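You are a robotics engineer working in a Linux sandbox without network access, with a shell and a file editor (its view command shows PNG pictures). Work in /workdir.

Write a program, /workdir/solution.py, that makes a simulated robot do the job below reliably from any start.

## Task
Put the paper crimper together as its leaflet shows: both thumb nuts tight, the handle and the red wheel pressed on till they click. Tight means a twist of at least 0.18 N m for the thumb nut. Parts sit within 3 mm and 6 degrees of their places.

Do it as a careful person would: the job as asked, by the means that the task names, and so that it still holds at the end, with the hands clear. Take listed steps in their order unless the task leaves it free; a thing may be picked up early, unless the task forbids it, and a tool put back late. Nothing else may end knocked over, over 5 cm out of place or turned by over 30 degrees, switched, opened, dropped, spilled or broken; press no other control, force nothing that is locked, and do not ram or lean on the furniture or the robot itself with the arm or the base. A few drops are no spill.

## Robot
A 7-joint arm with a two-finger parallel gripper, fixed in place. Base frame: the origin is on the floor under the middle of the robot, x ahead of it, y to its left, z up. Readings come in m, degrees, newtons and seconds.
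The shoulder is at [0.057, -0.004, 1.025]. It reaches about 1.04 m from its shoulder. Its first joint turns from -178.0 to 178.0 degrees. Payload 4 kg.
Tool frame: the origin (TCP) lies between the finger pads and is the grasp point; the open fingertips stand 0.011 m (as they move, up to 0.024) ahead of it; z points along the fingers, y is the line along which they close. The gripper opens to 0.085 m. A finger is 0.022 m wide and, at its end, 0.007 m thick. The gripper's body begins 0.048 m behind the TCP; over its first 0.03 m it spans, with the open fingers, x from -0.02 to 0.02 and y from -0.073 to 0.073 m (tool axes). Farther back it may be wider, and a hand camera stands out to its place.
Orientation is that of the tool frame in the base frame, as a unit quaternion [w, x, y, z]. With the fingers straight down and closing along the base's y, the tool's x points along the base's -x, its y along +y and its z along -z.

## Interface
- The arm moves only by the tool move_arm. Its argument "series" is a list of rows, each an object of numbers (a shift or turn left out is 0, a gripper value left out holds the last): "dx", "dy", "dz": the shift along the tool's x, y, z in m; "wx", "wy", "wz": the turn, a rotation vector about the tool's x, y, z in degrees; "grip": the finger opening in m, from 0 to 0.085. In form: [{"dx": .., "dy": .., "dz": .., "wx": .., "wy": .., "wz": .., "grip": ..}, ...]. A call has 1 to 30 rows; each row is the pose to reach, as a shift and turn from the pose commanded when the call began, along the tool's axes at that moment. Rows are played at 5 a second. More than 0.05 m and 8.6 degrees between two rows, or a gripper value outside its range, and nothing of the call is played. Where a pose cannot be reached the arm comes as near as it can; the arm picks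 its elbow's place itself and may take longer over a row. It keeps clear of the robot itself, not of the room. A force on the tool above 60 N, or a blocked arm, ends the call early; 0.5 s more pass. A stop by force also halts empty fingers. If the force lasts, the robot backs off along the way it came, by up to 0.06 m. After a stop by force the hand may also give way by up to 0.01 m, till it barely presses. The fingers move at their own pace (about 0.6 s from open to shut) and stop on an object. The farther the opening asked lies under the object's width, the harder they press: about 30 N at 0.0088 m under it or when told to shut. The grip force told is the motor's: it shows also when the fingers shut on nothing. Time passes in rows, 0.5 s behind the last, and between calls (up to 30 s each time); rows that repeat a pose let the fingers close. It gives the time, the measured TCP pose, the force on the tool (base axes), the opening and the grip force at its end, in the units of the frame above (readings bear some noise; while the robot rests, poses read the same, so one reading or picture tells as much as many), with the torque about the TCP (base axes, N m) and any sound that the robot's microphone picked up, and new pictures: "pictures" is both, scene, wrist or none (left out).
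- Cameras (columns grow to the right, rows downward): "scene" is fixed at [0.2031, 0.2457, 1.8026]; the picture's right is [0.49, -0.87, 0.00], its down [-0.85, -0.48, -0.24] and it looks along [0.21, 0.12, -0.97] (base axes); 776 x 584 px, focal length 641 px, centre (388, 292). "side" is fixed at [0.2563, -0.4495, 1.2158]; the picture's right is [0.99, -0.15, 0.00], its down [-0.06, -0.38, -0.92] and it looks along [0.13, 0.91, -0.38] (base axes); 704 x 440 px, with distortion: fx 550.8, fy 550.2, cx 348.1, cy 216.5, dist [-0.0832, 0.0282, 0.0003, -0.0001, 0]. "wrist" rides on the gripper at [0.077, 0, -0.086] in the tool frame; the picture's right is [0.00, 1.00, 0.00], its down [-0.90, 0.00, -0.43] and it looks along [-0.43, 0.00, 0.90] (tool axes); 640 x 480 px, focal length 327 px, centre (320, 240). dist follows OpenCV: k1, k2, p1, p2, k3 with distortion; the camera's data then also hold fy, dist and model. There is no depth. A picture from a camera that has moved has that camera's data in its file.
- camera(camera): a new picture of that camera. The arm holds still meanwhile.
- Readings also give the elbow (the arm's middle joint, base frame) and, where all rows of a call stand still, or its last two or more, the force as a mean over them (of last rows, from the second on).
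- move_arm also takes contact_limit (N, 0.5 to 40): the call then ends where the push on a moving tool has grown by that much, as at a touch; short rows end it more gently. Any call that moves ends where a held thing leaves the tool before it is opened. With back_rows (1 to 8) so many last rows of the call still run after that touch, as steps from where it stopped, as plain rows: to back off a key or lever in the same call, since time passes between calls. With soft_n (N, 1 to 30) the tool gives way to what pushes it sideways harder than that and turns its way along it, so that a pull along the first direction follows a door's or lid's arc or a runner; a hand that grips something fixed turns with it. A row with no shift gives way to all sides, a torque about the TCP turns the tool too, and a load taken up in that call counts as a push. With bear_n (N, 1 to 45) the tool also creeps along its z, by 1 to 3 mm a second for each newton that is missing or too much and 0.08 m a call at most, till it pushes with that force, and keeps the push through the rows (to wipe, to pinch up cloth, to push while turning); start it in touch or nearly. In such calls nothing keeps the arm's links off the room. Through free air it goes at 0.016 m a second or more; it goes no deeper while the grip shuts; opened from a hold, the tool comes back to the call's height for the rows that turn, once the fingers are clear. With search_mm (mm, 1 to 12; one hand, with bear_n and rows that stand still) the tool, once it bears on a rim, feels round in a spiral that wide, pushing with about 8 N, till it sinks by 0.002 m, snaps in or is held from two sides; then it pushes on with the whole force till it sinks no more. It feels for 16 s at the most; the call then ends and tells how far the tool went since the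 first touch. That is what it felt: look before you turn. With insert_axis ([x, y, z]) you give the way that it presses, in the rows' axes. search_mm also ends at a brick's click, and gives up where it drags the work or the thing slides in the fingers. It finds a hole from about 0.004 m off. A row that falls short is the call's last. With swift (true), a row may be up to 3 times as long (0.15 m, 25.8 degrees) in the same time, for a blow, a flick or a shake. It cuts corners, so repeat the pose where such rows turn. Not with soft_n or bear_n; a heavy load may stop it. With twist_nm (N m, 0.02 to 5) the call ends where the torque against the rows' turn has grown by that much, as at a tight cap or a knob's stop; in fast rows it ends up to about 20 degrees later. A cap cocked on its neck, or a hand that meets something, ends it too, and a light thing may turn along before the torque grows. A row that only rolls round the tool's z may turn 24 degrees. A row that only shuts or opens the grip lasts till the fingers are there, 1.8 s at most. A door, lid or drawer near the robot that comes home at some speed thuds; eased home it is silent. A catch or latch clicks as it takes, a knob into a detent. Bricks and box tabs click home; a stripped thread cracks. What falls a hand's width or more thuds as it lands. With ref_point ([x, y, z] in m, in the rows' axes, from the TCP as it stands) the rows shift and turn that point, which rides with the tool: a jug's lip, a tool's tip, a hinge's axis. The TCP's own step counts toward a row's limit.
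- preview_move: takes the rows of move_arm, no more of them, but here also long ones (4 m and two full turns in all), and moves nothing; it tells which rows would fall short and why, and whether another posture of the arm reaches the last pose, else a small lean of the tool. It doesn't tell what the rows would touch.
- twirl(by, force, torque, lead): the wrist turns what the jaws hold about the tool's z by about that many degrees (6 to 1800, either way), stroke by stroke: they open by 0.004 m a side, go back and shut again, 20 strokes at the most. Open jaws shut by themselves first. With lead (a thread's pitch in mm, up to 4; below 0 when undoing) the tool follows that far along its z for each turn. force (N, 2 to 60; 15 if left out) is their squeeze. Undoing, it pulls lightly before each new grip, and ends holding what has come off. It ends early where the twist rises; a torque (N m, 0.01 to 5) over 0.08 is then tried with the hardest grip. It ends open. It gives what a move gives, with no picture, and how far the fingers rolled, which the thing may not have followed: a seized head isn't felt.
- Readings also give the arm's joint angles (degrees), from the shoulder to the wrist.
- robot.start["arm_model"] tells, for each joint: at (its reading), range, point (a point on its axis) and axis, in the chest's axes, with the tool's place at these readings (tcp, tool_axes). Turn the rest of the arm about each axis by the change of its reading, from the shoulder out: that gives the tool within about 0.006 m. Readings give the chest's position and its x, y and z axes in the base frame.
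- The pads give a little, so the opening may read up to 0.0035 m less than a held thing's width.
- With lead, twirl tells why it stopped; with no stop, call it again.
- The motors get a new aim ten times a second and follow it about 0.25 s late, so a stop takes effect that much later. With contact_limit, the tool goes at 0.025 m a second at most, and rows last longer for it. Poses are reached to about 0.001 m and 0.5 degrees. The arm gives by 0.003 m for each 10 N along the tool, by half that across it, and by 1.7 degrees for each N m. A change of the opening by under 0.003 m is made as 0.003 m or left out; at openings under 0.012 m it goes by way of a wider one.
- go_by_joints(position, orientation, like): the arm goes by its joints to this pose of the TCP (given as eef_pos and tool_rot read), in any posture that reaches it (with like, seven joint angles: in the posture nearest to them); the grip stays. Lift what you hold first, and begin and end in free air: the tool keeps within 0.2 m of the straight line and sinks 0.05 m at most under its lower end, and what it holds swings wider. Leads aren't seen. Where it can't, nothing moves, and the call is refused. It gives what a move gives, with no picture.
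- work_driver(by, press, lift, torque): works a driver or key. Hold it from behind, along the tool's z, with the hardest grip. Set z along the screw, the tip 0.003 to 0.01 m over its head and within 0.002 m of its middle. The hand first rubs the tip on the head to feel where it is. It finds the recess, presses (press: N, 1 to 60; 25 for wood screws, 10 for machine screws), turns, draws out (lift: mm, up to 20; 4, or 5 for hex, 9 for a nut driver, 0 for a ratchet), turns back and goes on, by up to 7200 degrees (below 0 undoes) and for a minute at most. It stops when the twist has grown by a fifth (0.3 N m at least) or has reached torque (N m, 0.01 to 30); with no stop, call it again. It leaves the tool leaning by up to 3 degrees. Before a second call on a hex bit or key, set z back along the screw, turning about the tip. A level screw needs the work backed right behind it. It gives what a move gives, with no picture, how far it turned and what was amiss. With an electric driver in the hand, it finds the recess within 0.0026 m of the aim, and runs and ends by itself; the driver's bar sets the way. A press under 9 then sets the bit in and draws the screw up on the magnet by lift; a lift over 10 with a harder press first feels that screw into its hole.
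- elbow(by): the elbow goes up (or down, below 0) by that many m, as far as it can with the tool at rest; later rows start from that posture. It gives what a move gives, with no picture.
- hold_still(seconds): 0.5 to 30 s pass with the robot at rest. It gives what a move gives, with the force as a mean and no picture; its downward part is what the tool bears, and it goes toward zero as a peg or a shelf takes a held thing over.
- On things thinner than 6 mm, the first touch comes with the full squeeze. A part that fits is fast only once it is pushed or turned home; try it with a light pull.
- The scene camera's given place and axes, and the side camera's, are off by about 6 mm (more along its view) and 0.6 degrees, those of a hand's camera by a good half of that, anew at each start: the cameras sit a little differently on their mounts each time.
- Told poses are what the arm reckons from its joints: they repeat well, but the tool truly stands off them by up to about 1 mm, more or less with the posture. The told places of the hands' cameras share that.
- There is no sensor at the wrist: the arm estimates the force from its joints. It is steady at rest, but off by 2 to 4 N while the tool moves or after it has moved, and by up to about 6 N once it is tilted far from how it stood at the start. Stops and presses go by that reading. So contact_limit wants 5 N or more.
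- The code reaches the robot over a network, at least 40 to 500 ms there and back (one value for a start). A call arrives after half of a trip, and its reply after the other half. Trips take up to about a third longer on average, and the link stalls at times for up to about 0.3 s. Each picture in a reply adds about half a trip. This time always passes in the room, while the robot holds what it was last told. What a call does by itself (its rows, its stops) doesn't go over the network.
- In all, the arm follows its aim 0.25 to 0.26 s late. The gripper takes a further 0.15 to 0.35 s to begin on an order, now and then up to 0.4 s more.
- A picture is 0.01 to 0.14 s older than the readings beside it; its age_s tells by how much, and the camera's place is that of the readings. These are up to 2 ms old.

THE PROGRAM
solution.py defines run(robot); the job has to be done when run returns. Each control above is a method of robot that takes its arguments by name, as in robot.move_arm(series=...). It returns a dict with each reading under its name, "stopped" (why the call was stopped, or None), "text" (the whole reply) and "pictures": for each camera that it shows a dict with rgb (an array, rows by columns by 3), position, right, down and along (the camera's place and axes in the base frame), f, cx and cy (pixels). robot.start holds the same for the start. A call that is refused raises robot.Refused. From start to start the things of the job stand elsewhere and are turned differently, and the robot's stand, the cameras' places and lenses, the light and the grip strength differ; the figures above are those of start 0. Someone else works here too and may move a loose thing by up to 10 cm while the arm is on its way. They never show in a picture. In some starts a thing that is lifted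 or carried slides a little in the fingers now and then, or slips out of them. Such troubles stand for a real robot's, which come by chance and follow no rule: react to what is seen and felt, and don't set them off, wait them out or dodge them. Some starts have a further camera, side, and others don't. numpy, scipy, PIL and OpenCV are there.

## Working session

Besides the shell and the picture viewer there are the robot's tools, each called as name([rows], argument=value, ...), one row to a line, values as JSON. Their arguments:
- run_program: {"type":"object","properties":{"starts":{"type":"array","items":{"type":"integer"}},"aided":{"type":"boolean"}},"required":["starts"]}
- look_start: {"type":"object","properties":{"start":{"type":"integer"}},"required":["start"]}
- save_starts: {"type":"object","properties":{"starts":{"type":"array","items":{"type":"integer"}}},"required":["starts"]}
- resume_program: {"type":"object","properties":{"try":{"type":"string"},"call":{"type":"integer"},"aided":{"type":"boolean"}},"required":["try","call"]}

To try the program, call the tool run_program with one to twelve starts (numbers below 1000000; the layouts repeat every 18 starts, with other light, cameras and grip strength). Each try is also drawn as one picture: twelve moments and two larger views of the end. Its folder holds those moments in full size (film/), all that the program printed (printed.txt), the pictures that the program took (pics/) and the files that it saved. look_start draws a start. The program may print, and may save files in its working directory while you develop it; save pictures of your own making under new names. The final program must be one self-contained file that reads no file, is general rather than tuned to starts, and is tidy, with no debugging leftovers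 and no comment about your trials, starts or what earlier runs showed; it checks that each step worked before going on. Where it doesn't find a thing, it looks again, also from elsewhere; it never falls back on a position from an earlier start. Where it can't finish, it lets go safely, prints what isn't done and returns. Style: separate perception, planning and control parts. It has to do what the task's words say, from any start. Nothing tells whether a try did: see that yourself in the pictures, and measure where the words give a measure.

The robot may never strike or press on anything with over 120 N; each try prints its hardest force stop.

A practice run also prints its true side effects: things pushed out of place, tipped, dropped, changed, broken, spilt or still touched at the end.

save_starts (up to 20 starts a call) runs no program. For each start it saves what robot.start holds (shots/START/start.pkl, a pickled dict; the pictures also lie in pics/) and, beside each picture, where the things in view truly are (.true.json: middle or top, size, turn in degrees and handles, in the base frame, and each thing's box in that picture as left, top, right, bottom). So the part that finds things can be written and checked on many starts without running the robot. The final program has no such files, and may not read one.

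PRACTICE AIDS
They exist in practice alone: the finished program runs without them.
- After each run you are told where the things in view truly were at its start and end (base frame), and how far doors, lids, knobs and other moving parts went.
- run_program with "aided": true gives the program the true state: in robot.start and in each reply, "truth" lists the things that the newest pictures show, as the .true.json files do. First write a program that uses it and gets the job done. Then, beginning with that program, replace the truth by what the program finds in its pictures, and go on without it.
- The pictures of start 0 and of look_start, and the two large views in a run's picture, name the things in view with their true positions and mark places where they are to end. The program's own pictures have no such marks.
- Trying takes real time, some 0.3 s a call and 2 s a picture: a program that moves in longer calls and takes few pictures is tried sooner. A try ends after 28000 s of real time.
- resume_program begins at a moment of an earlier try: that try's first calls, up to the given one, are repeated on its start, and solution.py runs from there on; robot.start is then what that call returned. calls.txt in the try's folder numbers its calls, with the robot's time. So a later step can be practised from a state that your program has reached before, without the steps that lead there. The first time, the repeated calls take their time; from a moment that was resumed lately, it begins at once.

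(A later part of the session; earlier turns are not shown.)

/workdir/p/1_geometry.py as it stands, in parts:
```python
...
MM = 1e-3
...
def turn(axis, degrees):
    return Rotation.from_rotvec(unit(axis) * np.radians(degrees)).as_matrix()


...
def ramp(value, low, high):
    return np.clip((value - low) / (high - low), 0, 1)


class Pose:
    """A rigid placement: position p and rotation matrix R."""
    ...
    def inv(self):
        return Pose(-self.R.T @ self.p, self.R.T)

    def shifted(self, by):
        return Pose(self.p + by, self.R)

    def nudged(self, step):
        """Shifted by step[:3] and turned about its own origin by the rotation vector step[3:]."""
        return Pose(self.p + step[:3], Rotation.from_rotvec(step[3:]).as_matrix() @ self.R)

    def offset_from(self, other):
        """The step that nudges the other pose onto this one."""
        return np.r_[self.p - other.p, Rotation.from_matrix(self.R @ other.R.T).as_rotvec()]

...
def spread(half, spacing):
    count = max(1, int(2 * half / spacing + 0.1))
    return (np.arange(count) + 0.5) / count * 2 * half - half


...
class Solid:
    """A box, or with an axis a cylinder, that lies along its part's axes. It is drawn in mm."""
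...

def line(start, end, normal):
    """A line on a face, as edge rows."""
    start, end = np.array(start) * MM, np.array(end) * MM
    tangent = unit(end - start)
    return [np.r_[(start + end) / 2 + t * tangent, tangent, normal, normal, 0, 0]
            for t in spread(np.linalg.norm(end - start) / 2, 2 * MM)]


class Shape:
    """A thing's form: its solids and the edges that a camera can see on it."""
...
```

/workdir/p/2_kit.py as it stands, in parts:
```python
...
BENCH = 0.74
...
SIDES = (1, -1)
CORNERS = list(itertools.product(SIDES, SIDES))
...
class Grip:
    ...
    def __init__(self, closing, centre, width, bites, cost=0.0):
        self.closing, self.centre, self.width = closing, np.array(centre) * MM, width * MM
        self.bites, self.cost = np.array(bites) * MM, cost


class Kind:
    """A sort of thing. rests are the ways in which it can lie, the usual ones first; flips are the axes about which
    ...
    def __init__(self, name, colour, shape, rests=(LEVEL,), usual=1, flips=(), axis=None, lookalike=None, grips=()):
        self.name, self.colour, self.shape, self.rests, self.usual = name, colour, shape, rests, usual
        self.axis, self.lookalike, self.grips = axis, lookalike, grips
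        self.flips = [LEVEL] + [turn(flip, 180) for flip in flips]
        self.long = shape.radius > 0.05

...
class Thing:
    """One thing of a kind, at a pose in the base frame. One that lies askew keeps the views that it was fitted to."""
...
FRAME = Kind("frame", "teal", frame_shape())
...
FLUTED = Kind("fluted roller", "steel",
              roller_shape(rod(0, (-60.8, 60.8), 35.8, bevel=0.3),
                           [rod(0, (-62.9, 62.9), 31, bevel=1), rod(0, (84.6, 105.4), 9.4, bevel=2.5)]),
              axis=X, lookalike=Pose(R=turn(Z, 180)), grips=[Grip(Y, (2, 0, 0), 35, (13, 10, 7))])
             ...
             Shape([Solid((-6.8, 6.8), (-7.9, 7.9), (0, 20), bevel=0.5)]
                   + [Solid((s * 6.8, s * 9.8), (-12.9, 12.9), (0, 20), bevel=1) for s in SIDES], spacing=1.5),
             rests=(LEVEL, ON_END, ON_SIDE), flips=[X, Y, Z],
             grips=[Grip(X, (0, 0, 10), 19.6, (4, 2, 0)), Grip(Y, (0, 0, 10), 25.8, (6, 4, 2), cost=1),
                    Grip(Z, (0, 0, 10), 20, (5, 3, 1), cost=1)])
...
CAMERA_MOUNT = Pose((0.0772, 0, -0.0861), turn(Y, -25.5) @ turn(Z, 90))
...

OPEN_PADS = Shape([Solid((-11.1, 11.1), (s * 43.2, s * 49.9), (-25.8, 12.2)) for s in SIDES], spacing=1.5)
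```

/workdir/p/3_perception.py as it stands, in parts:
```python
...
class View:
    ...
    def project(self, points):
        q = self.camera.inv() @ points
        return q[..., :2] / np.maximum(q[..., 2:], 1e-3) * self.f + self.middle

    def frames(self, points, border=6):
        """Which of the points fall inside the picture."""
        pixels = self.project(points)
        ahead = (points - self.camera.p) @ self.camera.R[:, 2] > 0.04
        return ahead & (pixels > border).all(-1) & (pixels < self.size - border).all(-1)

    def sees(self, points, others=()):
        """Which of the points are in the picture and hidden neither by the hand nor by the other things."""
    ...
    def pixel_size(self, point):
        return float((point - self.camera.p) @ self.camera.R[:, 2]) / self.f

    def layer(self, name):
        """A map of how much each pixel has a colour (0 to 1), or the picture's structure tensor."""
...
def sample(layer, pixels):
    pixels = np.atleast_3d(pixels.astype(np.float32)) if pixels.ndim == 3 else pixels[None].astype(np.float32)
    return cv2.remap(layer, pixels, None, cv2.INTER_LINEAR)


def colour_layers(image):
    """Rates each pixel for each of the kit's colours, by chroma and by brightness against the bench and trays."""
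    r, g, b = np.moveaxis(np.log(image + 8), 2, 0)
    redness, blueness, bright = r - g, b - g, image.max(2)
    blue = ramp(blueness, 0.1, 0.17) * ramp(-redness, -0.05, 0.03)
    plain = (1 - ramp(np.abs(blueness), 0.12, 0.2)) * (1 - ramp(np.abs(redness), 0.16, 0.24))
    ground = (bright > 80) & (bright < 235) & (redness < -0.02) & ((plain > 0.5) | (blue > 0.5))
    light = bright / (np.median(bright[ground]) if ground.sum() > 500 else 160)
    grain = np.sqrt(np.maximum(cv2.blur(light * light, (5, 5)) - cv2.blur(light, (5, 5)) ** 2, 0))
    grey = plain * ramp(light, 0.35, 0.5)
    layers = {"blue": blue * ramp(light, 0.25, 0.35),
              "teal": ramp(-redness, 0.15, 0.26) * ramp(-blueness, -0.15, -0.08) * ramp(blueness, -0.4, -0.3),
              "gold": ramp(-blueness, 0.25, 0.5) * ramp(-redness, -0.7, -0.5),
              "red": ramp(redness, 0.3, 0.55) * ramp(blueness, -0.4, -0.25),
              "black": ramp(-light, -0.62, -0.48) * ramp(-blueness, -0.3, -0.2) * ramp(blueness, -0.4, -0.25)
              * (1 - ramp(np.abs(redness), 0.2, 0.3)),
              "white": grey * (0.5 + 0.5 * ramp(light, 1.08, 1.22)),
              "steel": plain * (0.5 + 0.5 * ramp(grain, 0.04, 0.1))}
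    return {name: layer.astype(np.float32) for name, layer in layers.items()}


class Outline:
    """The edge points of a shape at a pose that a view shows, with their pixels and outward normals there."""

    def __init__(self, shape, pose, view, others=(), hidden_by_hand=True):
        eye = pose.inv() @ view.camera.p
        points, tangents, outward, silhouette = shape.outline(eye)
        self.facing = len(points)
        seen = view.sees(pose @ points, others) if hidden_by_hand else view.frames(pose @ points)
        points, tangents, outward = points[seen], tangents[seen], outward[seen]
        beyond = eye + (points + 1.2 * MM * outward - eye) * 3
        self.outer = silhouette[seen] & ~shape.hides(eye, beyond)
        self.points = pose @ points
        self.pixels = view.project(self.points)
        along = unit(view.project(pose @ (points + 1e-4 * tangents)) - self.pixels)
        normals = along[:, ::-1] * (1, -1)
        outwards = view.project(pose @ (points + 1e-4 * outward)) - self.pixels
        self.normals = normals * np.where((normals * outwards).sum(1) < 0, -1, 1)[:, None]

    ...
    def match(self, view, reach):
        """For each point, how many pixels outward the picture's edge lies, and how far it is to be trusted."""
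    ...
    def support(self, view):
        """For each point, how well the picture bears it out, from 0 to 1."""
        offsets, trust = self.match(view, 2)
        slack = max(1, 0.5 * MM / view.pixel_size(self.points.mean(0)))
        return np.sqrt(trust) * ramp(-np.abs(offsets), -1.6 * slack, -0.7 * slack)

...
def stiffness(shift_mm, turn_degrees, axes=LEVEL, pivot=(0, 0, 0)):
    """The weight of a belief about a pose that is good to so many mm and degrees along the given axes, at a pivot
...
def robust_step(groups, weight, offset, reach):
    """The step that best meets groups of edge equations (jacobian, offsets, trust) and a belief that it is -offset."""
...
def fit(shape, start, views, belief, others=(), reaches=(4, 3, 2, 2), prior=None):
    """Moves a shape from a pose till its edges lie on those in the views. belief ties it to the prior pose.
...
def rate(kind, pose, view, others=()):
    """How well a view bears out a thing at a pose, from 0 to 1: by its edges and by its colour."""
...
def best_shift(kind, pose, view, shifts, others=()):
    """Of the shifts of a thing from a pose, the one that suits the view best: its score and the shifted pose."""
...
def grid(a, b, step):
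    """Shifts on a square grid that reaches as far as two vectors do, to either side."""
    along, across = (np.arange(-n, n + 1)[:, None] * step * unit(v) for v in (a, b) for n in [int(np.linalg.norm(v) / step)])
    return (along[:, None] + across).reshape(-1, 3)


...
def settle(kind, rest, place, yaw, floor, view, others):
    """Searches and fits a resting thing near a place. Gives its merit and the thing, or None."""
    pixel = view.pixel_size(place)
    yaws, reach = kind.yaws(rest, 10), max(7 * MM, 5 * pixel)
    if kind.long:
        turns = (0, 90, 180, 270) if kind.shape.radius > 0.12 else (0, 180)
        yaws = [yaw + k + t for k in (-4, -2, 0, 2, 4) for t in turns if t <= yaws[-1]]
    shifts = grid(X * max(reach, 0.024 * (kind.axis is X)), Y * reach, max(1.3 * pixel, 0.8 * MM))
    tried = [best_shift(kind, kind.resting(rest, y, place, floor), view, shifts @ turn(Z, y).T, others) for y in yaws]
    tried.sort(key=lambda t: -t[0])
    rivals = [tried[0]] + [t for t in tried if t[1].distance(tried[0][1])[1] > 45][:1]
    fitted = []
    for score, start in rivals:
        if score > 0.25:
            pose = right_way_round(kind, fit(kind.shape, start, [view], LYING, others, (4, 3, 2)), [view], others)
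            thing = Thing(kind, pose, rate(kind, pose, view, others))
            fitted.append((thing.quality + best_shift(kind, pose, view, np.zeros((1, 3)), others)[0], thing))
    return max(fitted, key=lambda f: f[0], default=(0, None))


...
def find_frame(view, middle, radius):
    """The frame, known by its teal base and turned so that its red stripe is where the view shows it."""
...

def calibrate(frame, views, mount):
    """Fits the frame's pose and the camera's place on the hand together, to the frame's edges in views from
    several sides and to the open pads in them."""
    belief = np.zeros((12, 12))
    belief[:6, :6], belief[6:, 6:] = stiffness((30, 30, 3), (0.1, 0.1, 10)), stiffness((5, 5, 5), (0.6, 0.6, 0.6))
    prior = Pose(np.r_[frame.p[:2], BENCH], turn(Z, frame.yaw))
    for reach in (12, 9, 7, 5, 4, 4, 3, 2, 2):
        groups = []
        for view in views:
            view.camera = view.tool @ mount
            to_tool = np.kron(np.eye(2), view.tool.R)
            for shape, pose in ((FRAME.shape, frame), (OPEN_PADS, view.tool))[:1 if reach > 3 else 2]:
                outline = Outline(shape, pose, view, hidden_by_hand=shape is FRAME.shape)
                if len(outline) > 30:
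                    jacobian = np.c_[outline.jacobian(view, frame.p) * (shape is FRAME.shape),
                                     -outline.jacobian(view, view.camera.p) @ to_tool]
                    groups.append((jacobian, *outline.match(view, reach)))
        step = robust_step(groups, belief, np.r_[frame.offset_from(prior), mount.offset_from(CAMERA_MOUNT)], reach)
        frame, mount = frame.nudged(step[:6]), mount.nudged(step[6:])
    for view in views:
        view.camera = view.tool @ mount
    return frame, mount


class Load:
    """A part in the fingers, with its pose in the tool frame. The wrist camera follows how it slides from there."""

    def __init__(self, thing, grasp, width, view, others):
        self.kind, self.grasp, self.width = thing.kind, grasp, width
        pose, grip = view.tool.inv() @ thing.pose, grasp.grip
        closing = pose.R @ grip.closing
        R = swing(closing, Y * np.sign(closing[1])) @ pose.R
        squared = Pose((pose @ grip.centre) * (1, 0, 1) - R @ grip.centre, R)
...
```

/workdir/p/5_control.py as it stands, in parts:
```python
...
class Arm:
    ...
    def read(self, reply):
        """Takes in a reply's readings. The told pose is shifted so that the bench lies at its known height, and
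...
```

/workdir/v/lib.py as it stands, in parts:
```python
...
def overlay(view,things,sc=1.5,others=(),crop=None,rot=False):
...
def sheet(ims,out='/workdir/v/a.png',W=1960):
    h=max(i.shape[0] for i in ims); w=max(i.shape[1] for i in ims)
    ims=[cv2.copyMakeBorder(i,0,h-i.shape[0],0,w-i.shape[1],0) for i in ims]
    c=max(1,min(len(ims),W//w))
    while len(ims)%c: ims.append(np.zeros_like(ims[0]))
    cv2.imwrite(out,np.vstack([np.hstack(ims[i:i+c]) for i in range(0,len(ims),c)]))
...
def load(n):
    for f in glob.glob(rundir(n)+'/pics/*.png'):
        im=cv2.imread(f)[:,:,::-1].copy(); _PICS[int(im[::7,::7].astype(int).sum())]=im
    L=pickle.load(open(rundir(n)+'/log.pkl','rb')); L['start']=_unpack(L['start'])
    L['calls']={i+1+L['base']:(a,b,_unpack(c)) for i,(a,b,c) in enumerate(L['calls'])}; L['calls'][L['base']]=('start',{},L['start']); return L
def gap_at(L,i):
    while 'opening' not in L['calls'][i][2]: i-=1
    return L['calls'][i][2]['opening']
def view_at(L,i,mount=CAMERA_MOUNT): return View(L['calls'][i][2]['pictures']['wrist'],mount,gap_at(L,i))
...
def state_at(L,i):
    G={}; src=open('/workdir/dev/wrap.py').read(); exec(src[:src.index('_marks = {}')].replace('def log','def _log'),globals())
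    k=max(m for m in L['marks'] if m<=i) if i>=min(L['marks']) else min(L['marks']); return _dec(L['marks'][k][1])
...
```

```bash
cd /workdir && cp -r p p_run9 && python3 - <<'E'
import re
def sub(f,a,b,n=1):
    s=open(f).read(); assert s.count(a)>=1,(f,a); open(f,'w').write(s.replace(a,b) if n==0 else s.replace(a,b,n))
P='/workdir/p/3_perception.py'; K='/workdir/p/2_kit.py'
sub(K,'''OPEN_PADS = Shape([Solid((-11.1, 11.1), (s * 43.2, s * 49.9), (-25.8, 12.2)) for s in SIDES], spacing=1.5)''',
'''OPEN_PADS = Kind("open pads", "black",
                 Shape([Solid((-11.1, 11.1), (s * 43.2, s * 49.9), (-25.8, 12.2)) for s in SIDES], spacing=1.5))''')
sub(P,'''    def __init__(self, shape, pose, view, others=(), hidden_by_hand=True):''','''    def __init__(self, shape, pose, view, others=()):''')
sub(P,'''view.sees(pose @ points, others) if hidden_by_hand else view.frames(pose @ points)''','''view.frames(pose @ points) if shape is OPEN_PADS.shape else view.sees(pose @ points, others)''')
s=open(P).read()
a=s.index('def calibrate('); b=s.index('class Load:')
s=s[:a]+'''def mount_by_pads(views):
    """The camera's place on the hand, by where views show the open pads."""
    fitted = []
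    for view in views:
        axes = view.camera.R.T
        shifts = np.vstack([grid(0.012 * axes[0], 0.012 * axes[1], 0.6 * MM) + k * 3 * MM * axes[2] for k in range(-4, 5)])
        _, start = best_shift(OPEN_PADS, view.tool, view, shifts)
        pads = fit(OPEN_PADS.shape, start, [view], stiffness((5, 5, 5), (0.1, 0.1, 0.1)))
        fitted.append((rate(OPEN_PADS, pads, view), pads.inv() @ view.camera))
    return max(fitted, key=lambda f: f[0])[1]


def calibrate(frame, views, mount, others):
    """Fits the frame's pose and the camera's place on the hand together, to the frame's edges in views from
    several sides and to the open pads in them. Gives both, and how well the views bear them out."""
    belief = block_diag(stiffness((30, 30, 3), (0.1, 0.1, 10)), stiffness((5, 5, 5), (0.6, 0.6, 0.6)))
    prior = Pose(np.r_[frame.p[:2], BENCH], turn(Z, frame.yaw))
    for reach in (9, 7, 5, 4, 3, 3, 2, 2):
        groups = []
        for view in views:
            view.camera = view.tool @ mount
            for kind, pose in ((FRAME, frame), (OPEN_PADS, view.tool)):
                outline = Outline(kind.shape, pose, view, others)
                if not outline.scant:
                    jacobian = np.c_[outline.jacobian(view, frame.p) * (kind is FRAME),
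                                     -outline.jacobian(view, view.camera.p) @ block_diag(view.tool.R, view.tool.R)]
                    groups.append((jacobian, *outline.match(view, reach if kind is FRAME else min(reach, 3))))
        step = robust_step(groups, belief, np.r_[frame.offset_from(prior), mount.offset_from(CAMERA_MOUNT)], reach)
        frame, mount = frame.nudged(step[:6]), mount.nudged(step[6:])
    return frame, mount, np.median([rate(FRAME, frame, view, others) for view in views])


def measure_frame(views, near, others):
    """The frame's pose, the camera's place on the hand and their quality, from views of the frame near a place."""
    mount = mount_by_pads(views)
    for view in views:
        view.camera = view.tool @ mount
    starts = [frame.pose for frame in (find_frame(view, near.p, 0.1) for view in views) if frame] + [near]
    return max((calibrate(start, views, mount, others) for start in starts), key=lambda fitted: fitted[2])


'''+s[b:]
s=s.replace("max(7 * MM, 5 * pixel)","max(7 * MM, 5 * pixel, 0.12 * kind.shape.radius)")
open(P,'w').write(s)
E
cat > v/t6.py <<'E'
exec(open('/workdir/v/lib.py').read())
for n in sys.argv[1:]:
    L=load(n); m=min(L['marks']); old=state_at(L,m)[0]['scene']
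    idx=[i for i in range(1,m+1) if 'wrist' in (L['calls'][i][2].get('pictures') or {})]
    T=[t for i in idx for t in L['calls'][i][2]['truth'] if t['name']=='crimper frame'][0]; true=Pose(T['centre'][:2]+[BENCH],turn(Z,T['yaw']))
    for sel in (idx[-5:-2],idx[-5:]):
        views=[view_at(L,i) for i in sel]; t0=time.time()
        p,mo,q=measure_frame(views,true.shifted((.015,.01,0)),[])
        for v in views: v.camera=v.tool@mo
        print(n,len(sel),(p.p-true.p)*1e3,round(p.yaw-true.yaw,2),mo.offset_from(CAMERA_MOUNT)*1e3,round(q,2), np.array([Outline(OPEN_PADS.shape,v.tool,v).support(v).mean() for v in views]).mean().round(2),'%.1fs'%(time.time()-t0))
E
(python3 v/t6.py 9_1 9_2 9_4 9_6 9_7 9_8 8_1 8_2 > /tmp/a.txt &  python3 v/t6.py 9_10 9_12 9_13 9_15 9_16 9_17 8_3 > /tmp/b.txt; wait); cat /tmp/a.txt /tmp/b.txt
```

```text
9_1 3 [-1.13  0.53 -0.37] 0.06 [ 1.12  0.72  1.14 -0.15  0.58  1.79] 0.86 0.77 6.1s
9_1 5 [-1.03  0.56 -0.17] 0.01 [ 1.08  0.8   1.1  -0.11  1.08  2.55] 0.84 0.76 8.3s
9_2 3 [-0.61 -0.57  0.11] 0.06 [-1.04 -2.65 -4.22  2.77 -2.9   5.53] 0.87 0.7 6.1s
9_2 5 [-0.58 -0.54  0.14] 0.11 [-1.04 -2.71 -4.23  2.54 -2.8   5.1 ] 0.86 0.71 8.5s
9_4 3 [-0.05  0.22  0.91] -0.1 [ 1.84 -2.69  3.24 -2.98  2.27  1.48] 0.89 0.82 6.4s
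9_4 5 [-0.05  0.31  1.11] 0.13 [ 1.85 -3.    3.28 -3.69  1.81 -1.12] 0.91 0.82 10.9s
9_6 3 [-0.79 -0.32 -0.36] -0.08 [-1.59 -0.77  6.51  0.96  3.33 -2.85] 0.88 0.83 6.2s
9_6 5 [-0.73 -0.27 -0.01] -0.1 [-1.6  -0.73  6.49  1.03  3.6  -2.47] 0.88 0.86 8.9s
9_7 3 [-1.24 -0.42 -0.16] 0.0 [ 1.07 -2.02  0.46  6.76 -5.27 -1.73] 0.87 0.69 6.1s
9_7 5 [-1.19 -0.41  0.08] 0.02 [ 1.05 -2.05  0.46  6.63 -5.16 -1.84] 0.85 0.73 9.1s
9_8 3 [ 0.5  -0.01  0.1 ] 0.06 [ -2.9   -2.13   6.79  -1.4  -12.19   1.43] 0.87 0.78 5.9s
9_8 5 [0.51 0.02 0.25] -0.02 [ -2.92  -2.01   6.79  -1.15 -11.9    2.57] 0.87 0.79 9.1s
8_1 3 [-2.29  1.12  1.58] 0.15 [ 1.13  0.73  1.13 -0.39  0.74  2.04] 0.72 0.76 4.2s
8_1 5 [-1.13  1.04 -0.04] 0.13 [ 1.02  0.62  1.04 -0.46  2.09  1.08] 0.83 0.76 9.6s
8_2 3 [-0.62 -0.56  0.24] -0.1 [-1.05 -2.54 -4.23  3.6  -2.82  5.97] 0.82 0.7 6.6s
8_2 5 [-0.55 -0.58  0.34] 0.11 [-1.03 -2.73 -4.22  2.88 -3.04  4.59] 0.76 0.71 10.8s
9_10 3 [-0.05  0.7   0.24] -0.04 [ 3.72  2.12 -0.45 -4.2  -5.21  2.79] 0.82 0.72 6.0s
9_10 5 [-0.01  0.68  0.37] 0.08 [ 3.72  1.92 -0.45 -4.67 -5.21  1.19] 0.8 0.72 8.2s
9_12 3 [-0.36  0.56  0.  ] -0.04 [ 4.72  1.54 -1.14  2.04 -5.02  3.57] 0.91 0.75 6.2s
9_12 5 [-0.36  0.53 -0.05] 0.02 [ 4.69  1.44 -1.15  1.75 -4.66  2.79] 0.92 0.75 10.4s
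9_13 3 [-0.1   0.83 -0.97] 0.08 [-4.46 -0.89  8.18 -1.94 -4.17 -2.25] 0.84 0.59 6.5s
9_13 5 [-0.07  0.81  0.07] 0.13 [-3.24  0.15  7.61  0.55 -8.2  -0.46] 0.85 0.79 9.1s
9_15 3 [-0.17  0.09  0.24] 0.02 [ 4.59  0.8  -2.64  6.9  -0.92  8.75] 0.87 0.76 6.2s
9_15 5 [-0.19  0.17  0.32] -0.02 [ 4.55  0.82 -2.68  7.03 -0.33  8.84] 0.92 0.77 10.1s
9_16 3 [ 0.64  0.01 -1.77] 0.3 [-3.81  3.44  8.17 -1.06 -1.06 -2.66] 0.9 0.68 6.2s
9_16 5 [ 0.76  0.13 -1.31] 0.04 [-3.87  3.86  8.1  -0.3  -0.5   1.06] 0.86 0.67 8.6s
9_17 3 [ 1.06  0.07 -1.84] 0.12 [-1.49  2.68  5.88 -1.89 -1.46  1.48] 0.89 0.7 5.9s
9_17 5 [ 1.04  0.08 -1.79] -0.03 [-1.5   2.9   5.88 -1.26 -1.41  3.25] 0.88 0.69 8.4s
8_3 3 [-0.45 -0.3   0.21] 0.0 [ 3.04  0.71  2.1  -1.96 -2.89 -1.8 ] 0.88 0.82 6.0s
8_3 5 [-0.28 -0.33  0.4 ] -0.05 [ 3.02  0.76  2.09 -2.28 -2.66 -1.14] 0.87 0.8 10.8s
```

```bash
cd /workdir && cat > v/t9.py <<'E'
exec(open('/workdir/v/lib.py').read())
ims=[]
for n in sys.argv[1:]:
    L=load(n); m=min(L['marks']); old=state_at(L,m)[0]['scene']
    idx=[i for i in range(1,m+1) if 'wrist' in (L['calls'][i][2].get('pictures') or {})]
    views=[view_at(L,i) for i in idx[-5:-2]]
    p,mo,q=measure_frame(views,old.frame.pose,[]); v=views[0]; v.camera=v.tool@mo; print(gap_at(L,idx[-5]))
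    v.image=255*(v.image/255)**.55
    im=overlay(v,[Thing(OPEN_PADS,v.tool)],3); ims+= [np.hstack([im[800:1250,300:780],im[800:1250,1150:1630]])]
sheet(ims)
E
python3 v/t9.py 9_16 9_17 9_13 9_4
```

```text
0.0853
0.0851
0.0853
0.085
```

View /workdir/v/a.png

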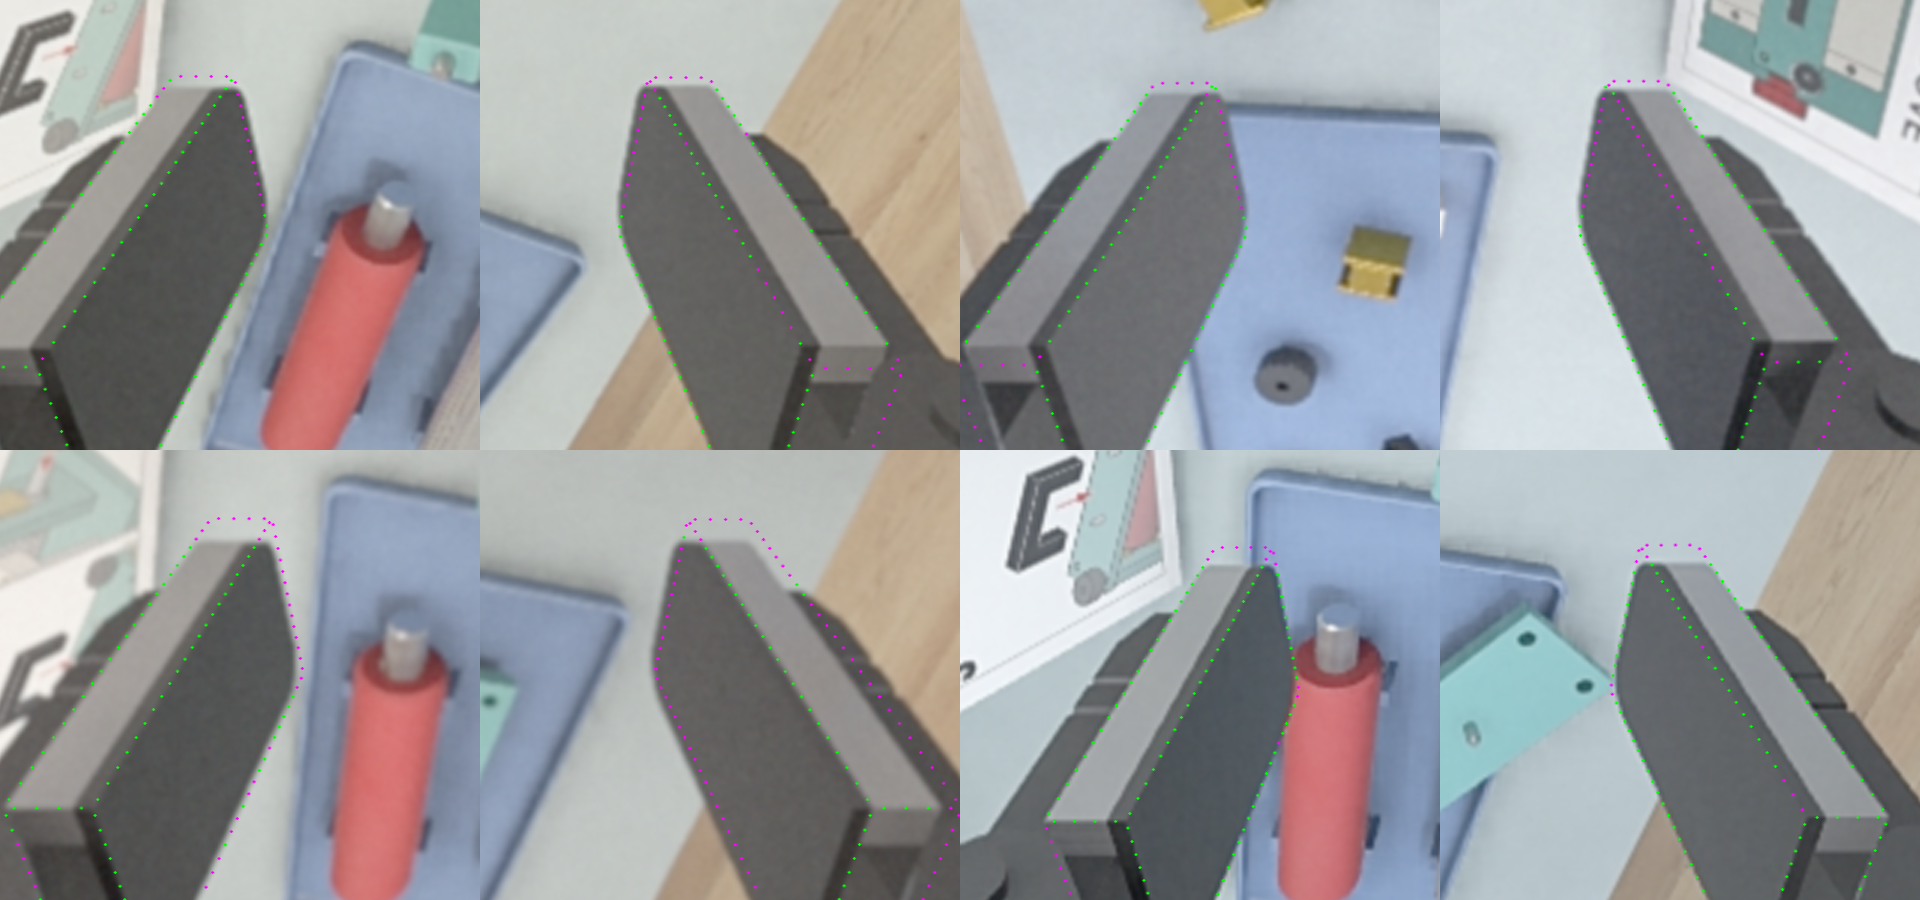

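```bash
cd /workdir && cat > v/t9.py <<'E'
exec(open('/workdir/v/lib.py').read())
for n in sys.argv[1:]:
    L=load(n); m=min(L['marks']); old=state_at(L,m)[0]['scene']
    idx=[i for i in range(1,m+1) if 'wrist' in (L['calls'][i][2].get('pictures') or {})]
    views=[view_at(L,i) for i in idx[-5:]]
    p,mo,q=calibrate(old.frame.pose,views,mount_by_pads(views),[]); out=[]
    for v in views[:3]:
        v.camera=v.tool@mo
        for s in SIDES:
            zs=np.arange(3,14,.1); P=v.project(v.tool@(np.array([[(11.1,s*y,z) for y in (45,46,47,48)] for z in zs])*MM))
            I=sample(v.image,P).mean(1); g=np.linalg.norm(I[4:]-I[:-4],axis=1); out.append(zs[2:-2][g.argmax()])
    print(n,np.array(out))
E
python3 v/t9.py 9_4 9_6 9_8 9_15 9_12 8_3 9_1
```

```text
9_4 [ 9.   8.6  9.   8.6  9.  11.9]
9_6 [8.8 8.9 8.7 8.9 8.2 8.4]
9_8 [ 8.5  8.8  8.3  8.8  8.3 13.4]
9_15 [8.6 9.1 8.5 8.5 8.5 8.5]
9_12 [10.7  8.6  9.  10.4  9.   8.6]
8_3 [13.5  8.7  8.7  8.6  8.7  8.7]
9_1 [ 8.6  8.8 12.   8.8  8.5 11.4]
```

```bash
cd /workdir && cat > v/ed.py <<'E'
def sub(f,a,b,n=1):
    f={'G':'1_geometry','K':'2_kit','P':'3_perception','L':'4_planning','C':'5_control','J':'6_job'}.get(f,f); f=f if '/' in f else '/workdir/p/%s.py'%f
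    s=open(f).read(); assert s.count(a)>=1,(f,a); assert n==0 or s.count(a)==1,(s.count(a),a); open(f,'w').write(s.replace(a,b))
def between(f,a,b,new):
    f={'G':'1_geometry','K':'2_kit','P':'3_perception','L':'4_planning','C':'5_control','J':'6_job'}[f]; f='/workdir/p/%s.py'%f
    s=open(f).read(); i=s.index(a); j=s.index(b,i) if b else len(s); open(f,'w').write(s[:i]+new+s[j:])
E
python3 - <<'E'
exec(open('/workdir/v/ed.py').read())
sub('K','''(-25.8, 12.2)) for s in SIDES], spacing=1.5))''','''(-25.8, 12.2)) for s in SIDES],
                       [row for s in SIDES for row in line((11.1, s * 43, 8.7), (11.1, s * 50, 8.7), X, 0.6)], spacing=1.5))''')
sub('G','''def line(start, end, normal):''','''def line(start, end, normal, spacing=2.0):''')
sub('G','''spread(np.linalg.norm(end - start) / 2, 2 * MM)]''','''spread(np.linalg.norm(end - start) / 2, spacing * MM)]''')
sub('P','stiffness((30, 30, 3), (0.1, 0.1, 10))','stiffness((30, 30, 1), (0.1, 0.1, 10))')
E
cat > v/mk.py <<'E'
"mk.py runs: cache of calibrated wrist pictures with their truth -> /tmp/cases/<run>.pkl"
exec(open('/workdir/v/lib.py').read())
os.makedirs('/tmp/cases',exist_ok=True)
for n in sys.argv[1:]:
    L=load(n); m=min(L['marks']); old=state_at(L,m)[0]['scene']
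    pics=[i for i in sorted(L['calls']) if i and not isinstance(L['calls'][i][2],str) and 'wrist' in (L['calls'][i][2].get('pictures') or {})]
    idx=[i for i in pics if i<=m]
    views=[view_at(L,i) for i in idx[-5:]]
    p,mo,q=measure_frame(views,old.frame.pose,[])
    print(n,p.p*1e3,round(p.yaw,2),mo.offset_from(CAMERA_MOUNT)*1e3,round(q,2),np.mean([Outline(OPEN_PADS.shape,v.tool,v).support(v).mean() for v in views]).round(2))
    out=[dict(i=i,pic=L['calls'][i][2]['pictures']['wrist'],gap=gap_at(L,i),truth=L['calls'][i][2].get('truth',[]),force=L['calls'][i][2].get('grasp_force',99)) for i in pics]
    pickle.dump(dict(frame=(p.p,p.R),mount=(mo.p,mo.R),pics=[o for o in out if o['pic']['rgb'] is not None]),open('/tmp/cases/%s.pkl'%n,'wb'))
E
(python3 v/mk.py 9_1 9_2 9_4 9_6 9_7 9_8 8_1 8_2 > /tmp/a.txt &  python3 v/mk.py 9_10 9_12 9_13 9_15 9_16 9_17 8_3 > /tmp/b.txt; wait); cat /tmp/a.txt /tmp/b.txt; du -sh /tmp/cases; df -h /tmp | tail -1
```

```text
9_1 [373.99 460.57 739.77] -44.99 [ 1.09  0.78  1.11 -0.06  1.21  2.3 ] 0.84 0.78
9_2 [444.44 459.46 740.05] -44.9 [-1.03 -2.7  -4.21  2.57 -2.71  5.17] 0.86 0.73
9_4 [409.95 495.31 741.08] -44.86 [ 1.85 -3.    3.28 -3.78  1.8  -1.03] 0.91 0.83
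9_6 [268.27 494.74 739.99] -45.1 [-1.6  -0.73  6.49  1.02  3.59 -2.47] 0.88 0.87
9_7 [373.8  529.61 740.01] -44.98 [ 1.07 -2.06  0.48  6.61 -5.08 -1.95] 0.85 0.75
9_8 [304.53 530.02 740.18] -45.02 [ -2.91  -2.02   6.8   -1.15 -11.81   2.46] 0.87 0.81
8_1 [373.79 461.1  739.92] -44.86 [ 1.01  0.61  1.03 -0.48  2.49  0.99] 0.83 0.77
8_2 [444.45 459.42 740.17] -44.89 [-1.05 -2.74 -4.21  2.95 -2.73  4.46] 0.76 0.72
9_10 [375.01 460.68 740.18] -44.93 [ 3.73  1.91 -0.43 -4.72 -4.95  1.19] 0.8 0.74
9_12 [515.65 460.53 739.95] -44.98 [ 4.7   1.44 -1.15  1.7  -4.7   2.88] 0.92 0.77
9_13 [374.94 460.83 739.91] -44.86 [-3.25  0.14  7.62  0.5  -7.92 -0.59] 0.85 0.8
9_15 [303.81 460.17 740.29] -45.02 [ 4.57  0.82 -2.66  7.03 -0.34  8.87] 0.91 0.79
9_16 [304.78 460.09 738.85] -44.97 [-3.86  3.92  8.06 -0.46 -0.7   1.72] 0.86 0.64
9_17 [411.07 354.09 740.05] -45.02 [-1.51  3.03  3.98 -1.68 -1.19  4.58] 0.88 0.83
8_3 [489.72   9.67 740.37] -90.05 [ 3.03  0.76  2.1  -2.27 -2.66 -1.15] 0.87 0.81
1.7G	/tmp/cases
/dev/vda        252G  4.3G   77G   6% /
```

```bash
cd /workdir && cat /tmp/a.txt /tmp/b.txt | sed 's/  */ /g; s/np.float64//g' | grep -v rubber | cut -c5-130; grep rubber /tmp/a.txt | head -3; cat > v/h2.py <<'E'
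exec(open('/workdir/v/h.py').read())
bad=sum([pickle.load(open('/tmp/h1_%d.pkl'%i,'rb'))[1] for i in (0,1)],[]); ims=[]
bad=[b for b in bad if any(x in b[2] for x in sys.argv[1].split(','))]
for n in sorted({b[0] for b in bad}):
    for o,sc,mk in cases(n):
        for b in bad:
            if b[:2]==(n,o['i']):
                v=mk(); k=KINDS[b[2]]; x,y=v.project(b[3]).astype(int); r=int(max(.025,k.shape.radius*1.2)/v.pixel_size(b[3]))
                row=[cv2.resize(cv2.copyMakeBorder(im,r,r,r,r,0)[y:y+2*r,x:x+2*r],(160,160)) for im in (o['pic']['rgb'][:,:,::-1],np.dstack([v.layer(k.colour)*255]*3).astype(np.uint8))]
                c=np.hstack(row); cv2.putText(c,'%s %d'%b[:2],(5,14),0,.5,(0,255,255)); ims.append(c)
sheet(ims[:48])
E
python3 v/h2.py block,nut,wheel,table,fluted
```

```text
8_1 1 bearing block [356. 326. 750.] far tilt 0 (4.7, array([ 0., -0., 1.]), 0.84)
8_1 25 feed table [490. 362. 761.] far tilt 0 (8.8, array([0., 0., 1.]), 0.64)
8_1 27 feed table [490. 362. 761.] far tilt 0 (16.0, array([-0., 0., 1.]), 0.6)
8_1 48 feed table [490. 362. 761.] near tilt 0 (118.1, array([-0., -0., -1.]), 0.55)
8_1 52 feed table [490. 362. 761.] near tilt 0 (118.4, array([-0., 0., -1.]), 0.7)
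8_3 3 bearing block [ 400. -190. 754.] far tilt 0 (6.3, array([-0., 0., 1.]), 0.9)
8_3 66 thumb nut [ 295. -140. 748.] near tilt 0 (5.1, array([ 0., -0., 1.]), 0.96)
9_10 3 bearing block [448. 267. 754.] far tilt 0 (4.6, array([-0., 0., 1.]), 0.93)
9_10 4 bearing block [448. 267. 754.] far tilt 0 (5.6, array([0., 0., 1.]), 0.94)
9_10 34 fluted roller [382. 453. 782.] near tilt 90 ((12.8), array([-0., -0., 1.]), 0.61)
9_10 115 fluted roller [382. 453. 782.] far tilt 90 []
9_10 119 fluted roller [382. 453. 782.] far tilt 90 []
9_10 172 fluted roller [382. 453. 782.] near tilt 90 []
9_10 236 turning wheel [444. 391. 782.] near tilt 90 []
9_13 68 fluted roller [382. 453. 782.] near tilt 90 []
9_13 112 fluted roller [381. 453. 782.] far tilt 90 []
9_13 141 fluted roller [381. 453. 782.] far tilt 90 []
9_16 3 bearing block [275. 304. 750.] far tilt 0 (6.0, array([-0., -0., 1.]), 0.95)
9_2 3 bearing block [529. 273. 754.] far tilt 0 (5.7, array([-0., 0., 1.]), 0.88)
9_2 4 bearing block [529. 273. 754.] far tilt 0 (5.1, array([-0., 0., 1.]), 0.92)
9_2 35 fluted roller [452. 453. 782.] near tilt 90 []
9_2 45 thumb nut [573. 134. 752.] near tilt 0 []
9_2 62 fluted roller [452. 453. 782.] near tilt 90 []
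9_2 163 turning wheel [514. 390. 782.] near tilt 90 []
9_2 164 turning wheel [514. 390. 782.] far tilt 90 []
9_6 3 bearing block [297. 326. 750.] far tilt 0 (5.3, array([-0., 0., 1.]), 0.95)
9_6 25 thumb nut [448. 70. 752.] far tilt 0 []
9_6 60 fluted roller [275. 489. 782.] near tilt 90 []
9_6 96 fluted roller [275. 489. 782.] near tilt 90 []
8_2 5 bearing block [586. 87. 754.] far tilt 0 []
8_2 37 fluted roller [453. 453. 782.] near tilt 90 []
8_2 104 fluted roller [453. 453. 782.] near tilt 90 []
9_1 4 bearing block [391. 277. 750.] far tilt 0 (6.7, array([-0., -0., 1.]), 0.88)
9_12 7 bearing block [558. 212. 754.] far tilt 0 []
9_12 7 bearing block [637. 215. 754.] far tilt 0 []
9_12 7 bearing block [598. 174. 754.] far tilt 0 []
9_12 50 bearing block [598. 174. 754.] far tilt 0 []
9_15 4 bearing block [384. 253. 754.] far tilt 0 (5.4, array([ 0., -0., 1.]), 0.86)
9_15 32 fluted roller [311. 453. 782.] far tilt 90 ((14.5), array([-0., 0., 1.]), 0.82)
9_17 36 bearing block [503. 118. 754.] near tilt 0 []
9_4 3 bearing block [514. 284. 754.] far tilt 0 (5.6, array([-0., 0., 1.]), 0.96)
9_4 37 bearing block [514. 284. 754.] near tilt 0 []
9_4 185 turning wheel [479. 426. 782.] near tilt 90 []
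9_7 5 bearing block [384. 292. 754.] far tilt 0 []
9_7 56 thumb nut [482. 179. 752.] far tilt 0 (9.4, array([ 0., -0., 1.]), 0.79)
BAD 8_1 4 rubber roller [195. 720. 762.] far tilt 90 (29.3, array([0., 0., 1.]), 0.84)
BAD 8_1 28 rubber roller [195. 720. 762.] far tilt 90 (23.3, array([ 0., -0.,  1.]), 0.88)
BAD 8_3 6 rubber roller [530. 267. 762.] far tilt 90 (28.3, array([ 0., -0.,  1.]), 0.85)
```

View /workdir/v/a.png

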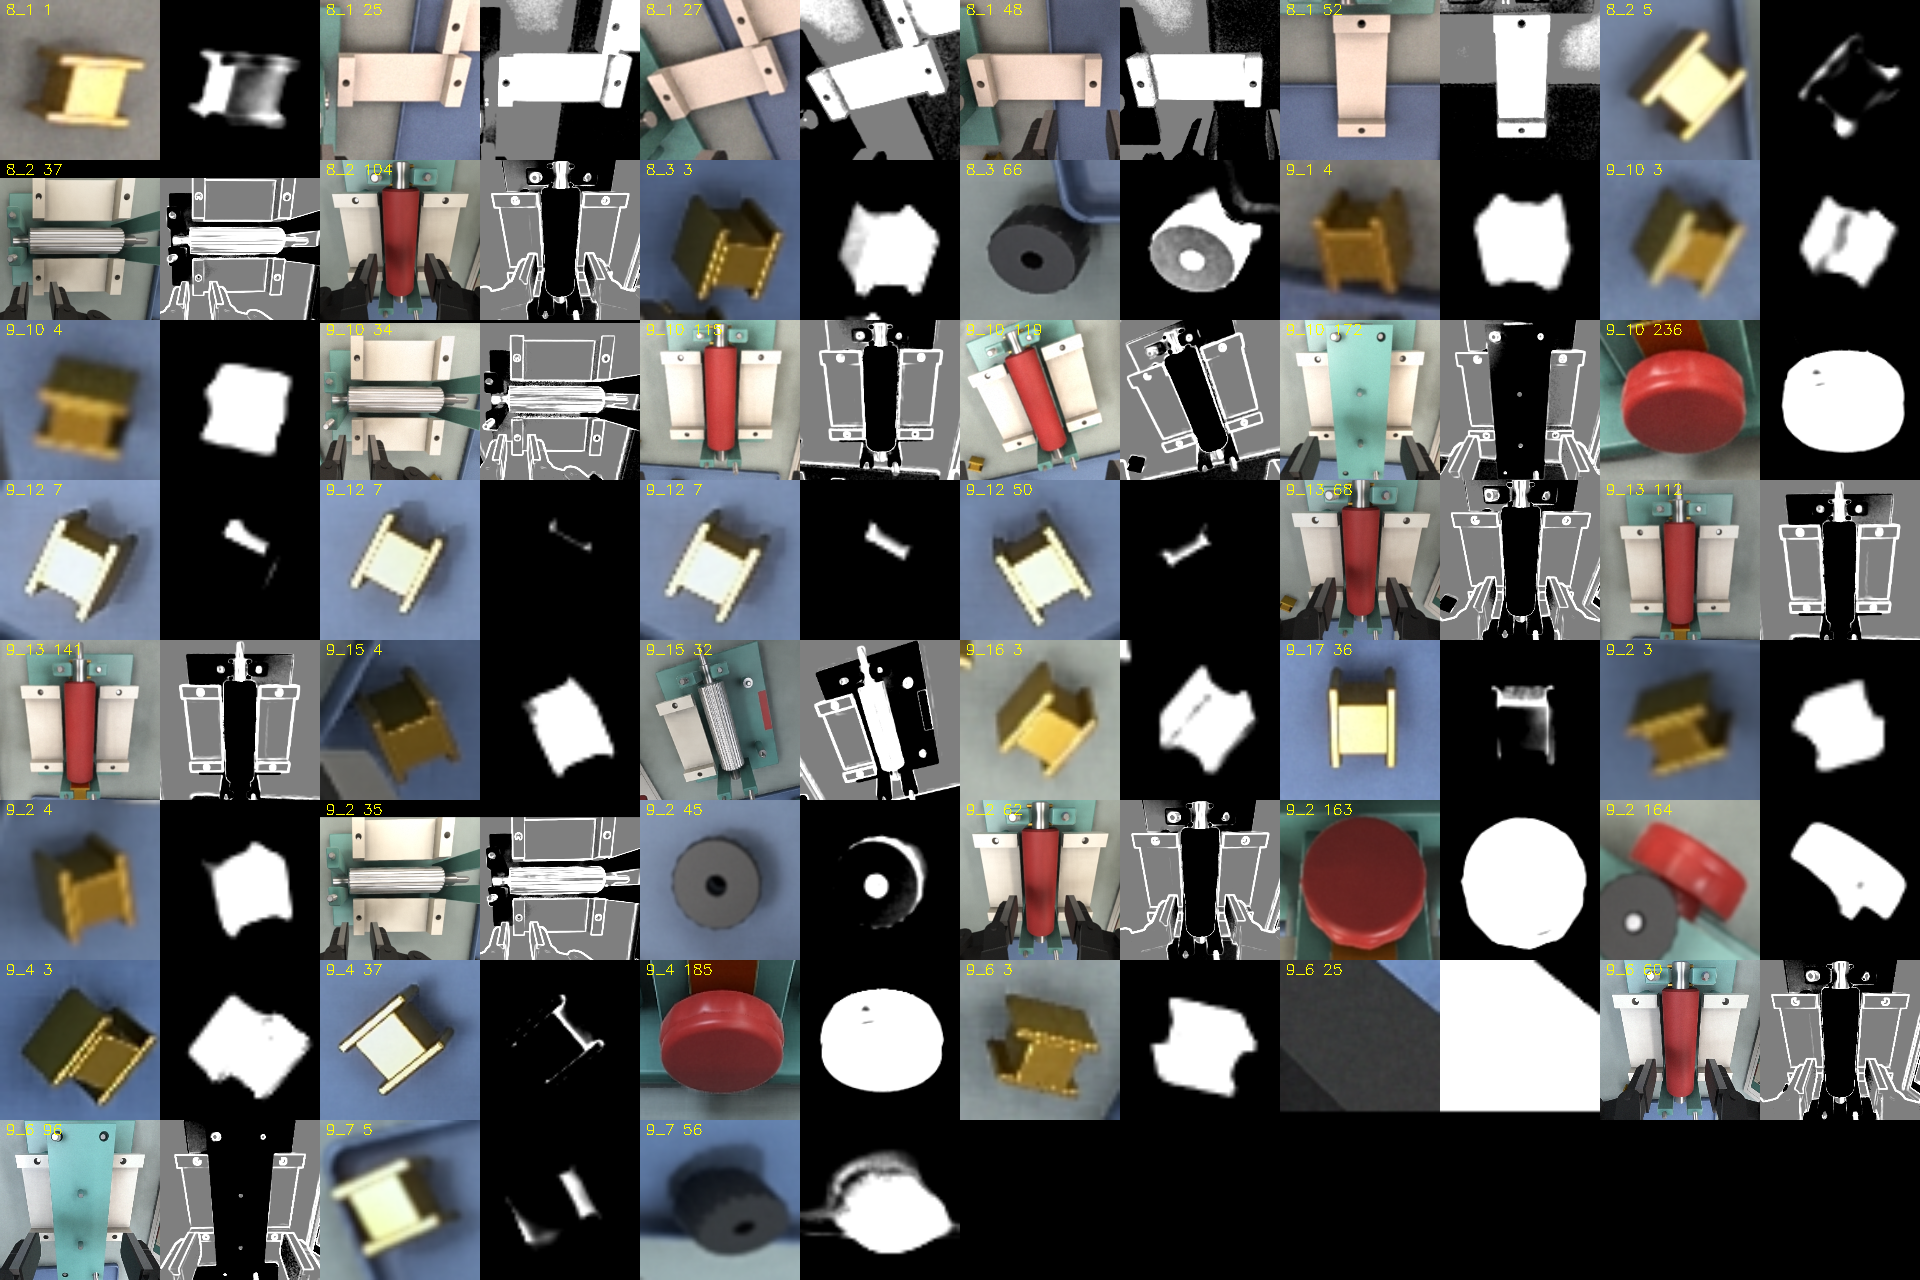

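```bash
cd /workdir && python3 - <<'E'
exec(open('/workdir/v/ed.py').read())
sub('P','''    grey = plain * ramp(light, 0.35, 0.5)
''','''    grey = plain * ramp(light, 0.35, 0.5)
    glare = np.maximum(ramp(light, 1.15, 1.35), ramp(image[..., 1], 205, 230)) * (1 - blue)
''')
sub('P','''"gold": ramp(-blueness, 0.25, 0.5) * ramp(-redness, -0.7, -0.5),''','''"gold": np.maximum(ramp(-blueness, 0.15, 0.4) * ramp(-redness, -0.7, -0.5), 0.7 * glare),''')
sub('P','ramp(-light, -0.62, -0.48)','ramp(-light, -0.9, -0.4)')
sub('K','''bevel=1) for s in SIDES], spacing=1.5),''','''bevel=1) for s in SIDES],
                   [row for s, t in CORNERS for row in line((s * 6.8, -7, 10 + t * 10), (s * 6.8, 7, 10 + t * 10), t * Z, 1.5)],
                   spacing=1.5),''')
sub('/workdir/v/h.py','''    for o in D['pics']:
        for t in o['truth']:
            if 'tray' in t['name']: TR''','''    for o in D['pics'][::-1]:
        for t in o['truth']:
            if 'tray' in t['name']: TR[t['name']]=true_thing(dict(t,tilt=0))
    for o in D['pics']:
        for t in o['truth']:
            if 'tray' in t['name']: TR''')
sub('/workdir/v/h1.py',"t['foot_top_z'][0]>.76 ","t['foot_top_z'][0]>.755 ")
sub('/workdir/v/h1.py',"if k is not FLUTED else","if k.axis is not X else")
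E
export OMP_NUM_THREADS=1 OPENBLAS_NUM_THREADS=1; time N=3 ONLY=block,nut,handle,wheel v/h1.sh 30 | sed 's/  */ /g; s/np.float64//g'
```

```text
BAD 8_3 35 bearing block [ 358. -190. 754.] near tilt 0 (42.3, array([ 0., -0., 1.]), 0.87)
BAD 8_3 37 bearing block [ 358. -190. 754.] near tilt 0 (42.6, array([-0., 0., 1.]), 0.91)
BAD 8_3 66 thumb nut [ 295. -140. 748.] near tilt 0 (5.2, array([ 0., -0., 1.]), 0.96)
BAD 9_2 163 turning wheel [514. 390. 782.] near tilt 90 []
BAD 9_2 164 turning wheel [514. 390. 782.] far tilt 90 ((19.2), array([ 0., 1., -0.]), 0.54)
BAD 9_6 25 thumb nut [448. 70. 752.] far tilt 0 []
BAD 8_2 70 carrying handle [651. 156. 762.] far tilt 0 []
BAD 9_4 185 turning wheel [479. 426. 782.] near tilt 90 []
('bearing block', 'far') 157 bad 0 q [0.73 0.81 0.89]
('bearing block', 'near') 112 bad 2 q [0.63 0.75 0.86]
('carrying handle', 'far') 47 bad 1 q [0.49 0.91 0.97]
('carrying handle', 'near') 27 bad 0 q [0.63 0.8 0.95]
('thumb nut', 'far') 81 bad 1 q [0.73 0.85 0.94]
('thumb nut', 'near') 50 bad 1 q [0.7 0.77 0.84]
('turning wheel', 'far') 43 bad 1 q [0.93 0.98 0.99]
('turning wheel', 'near') 23 bad 2 q [0.79 0.8 0.85]
real	2m13.408s
user	4m16.289s
sys	0m2.212s
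```

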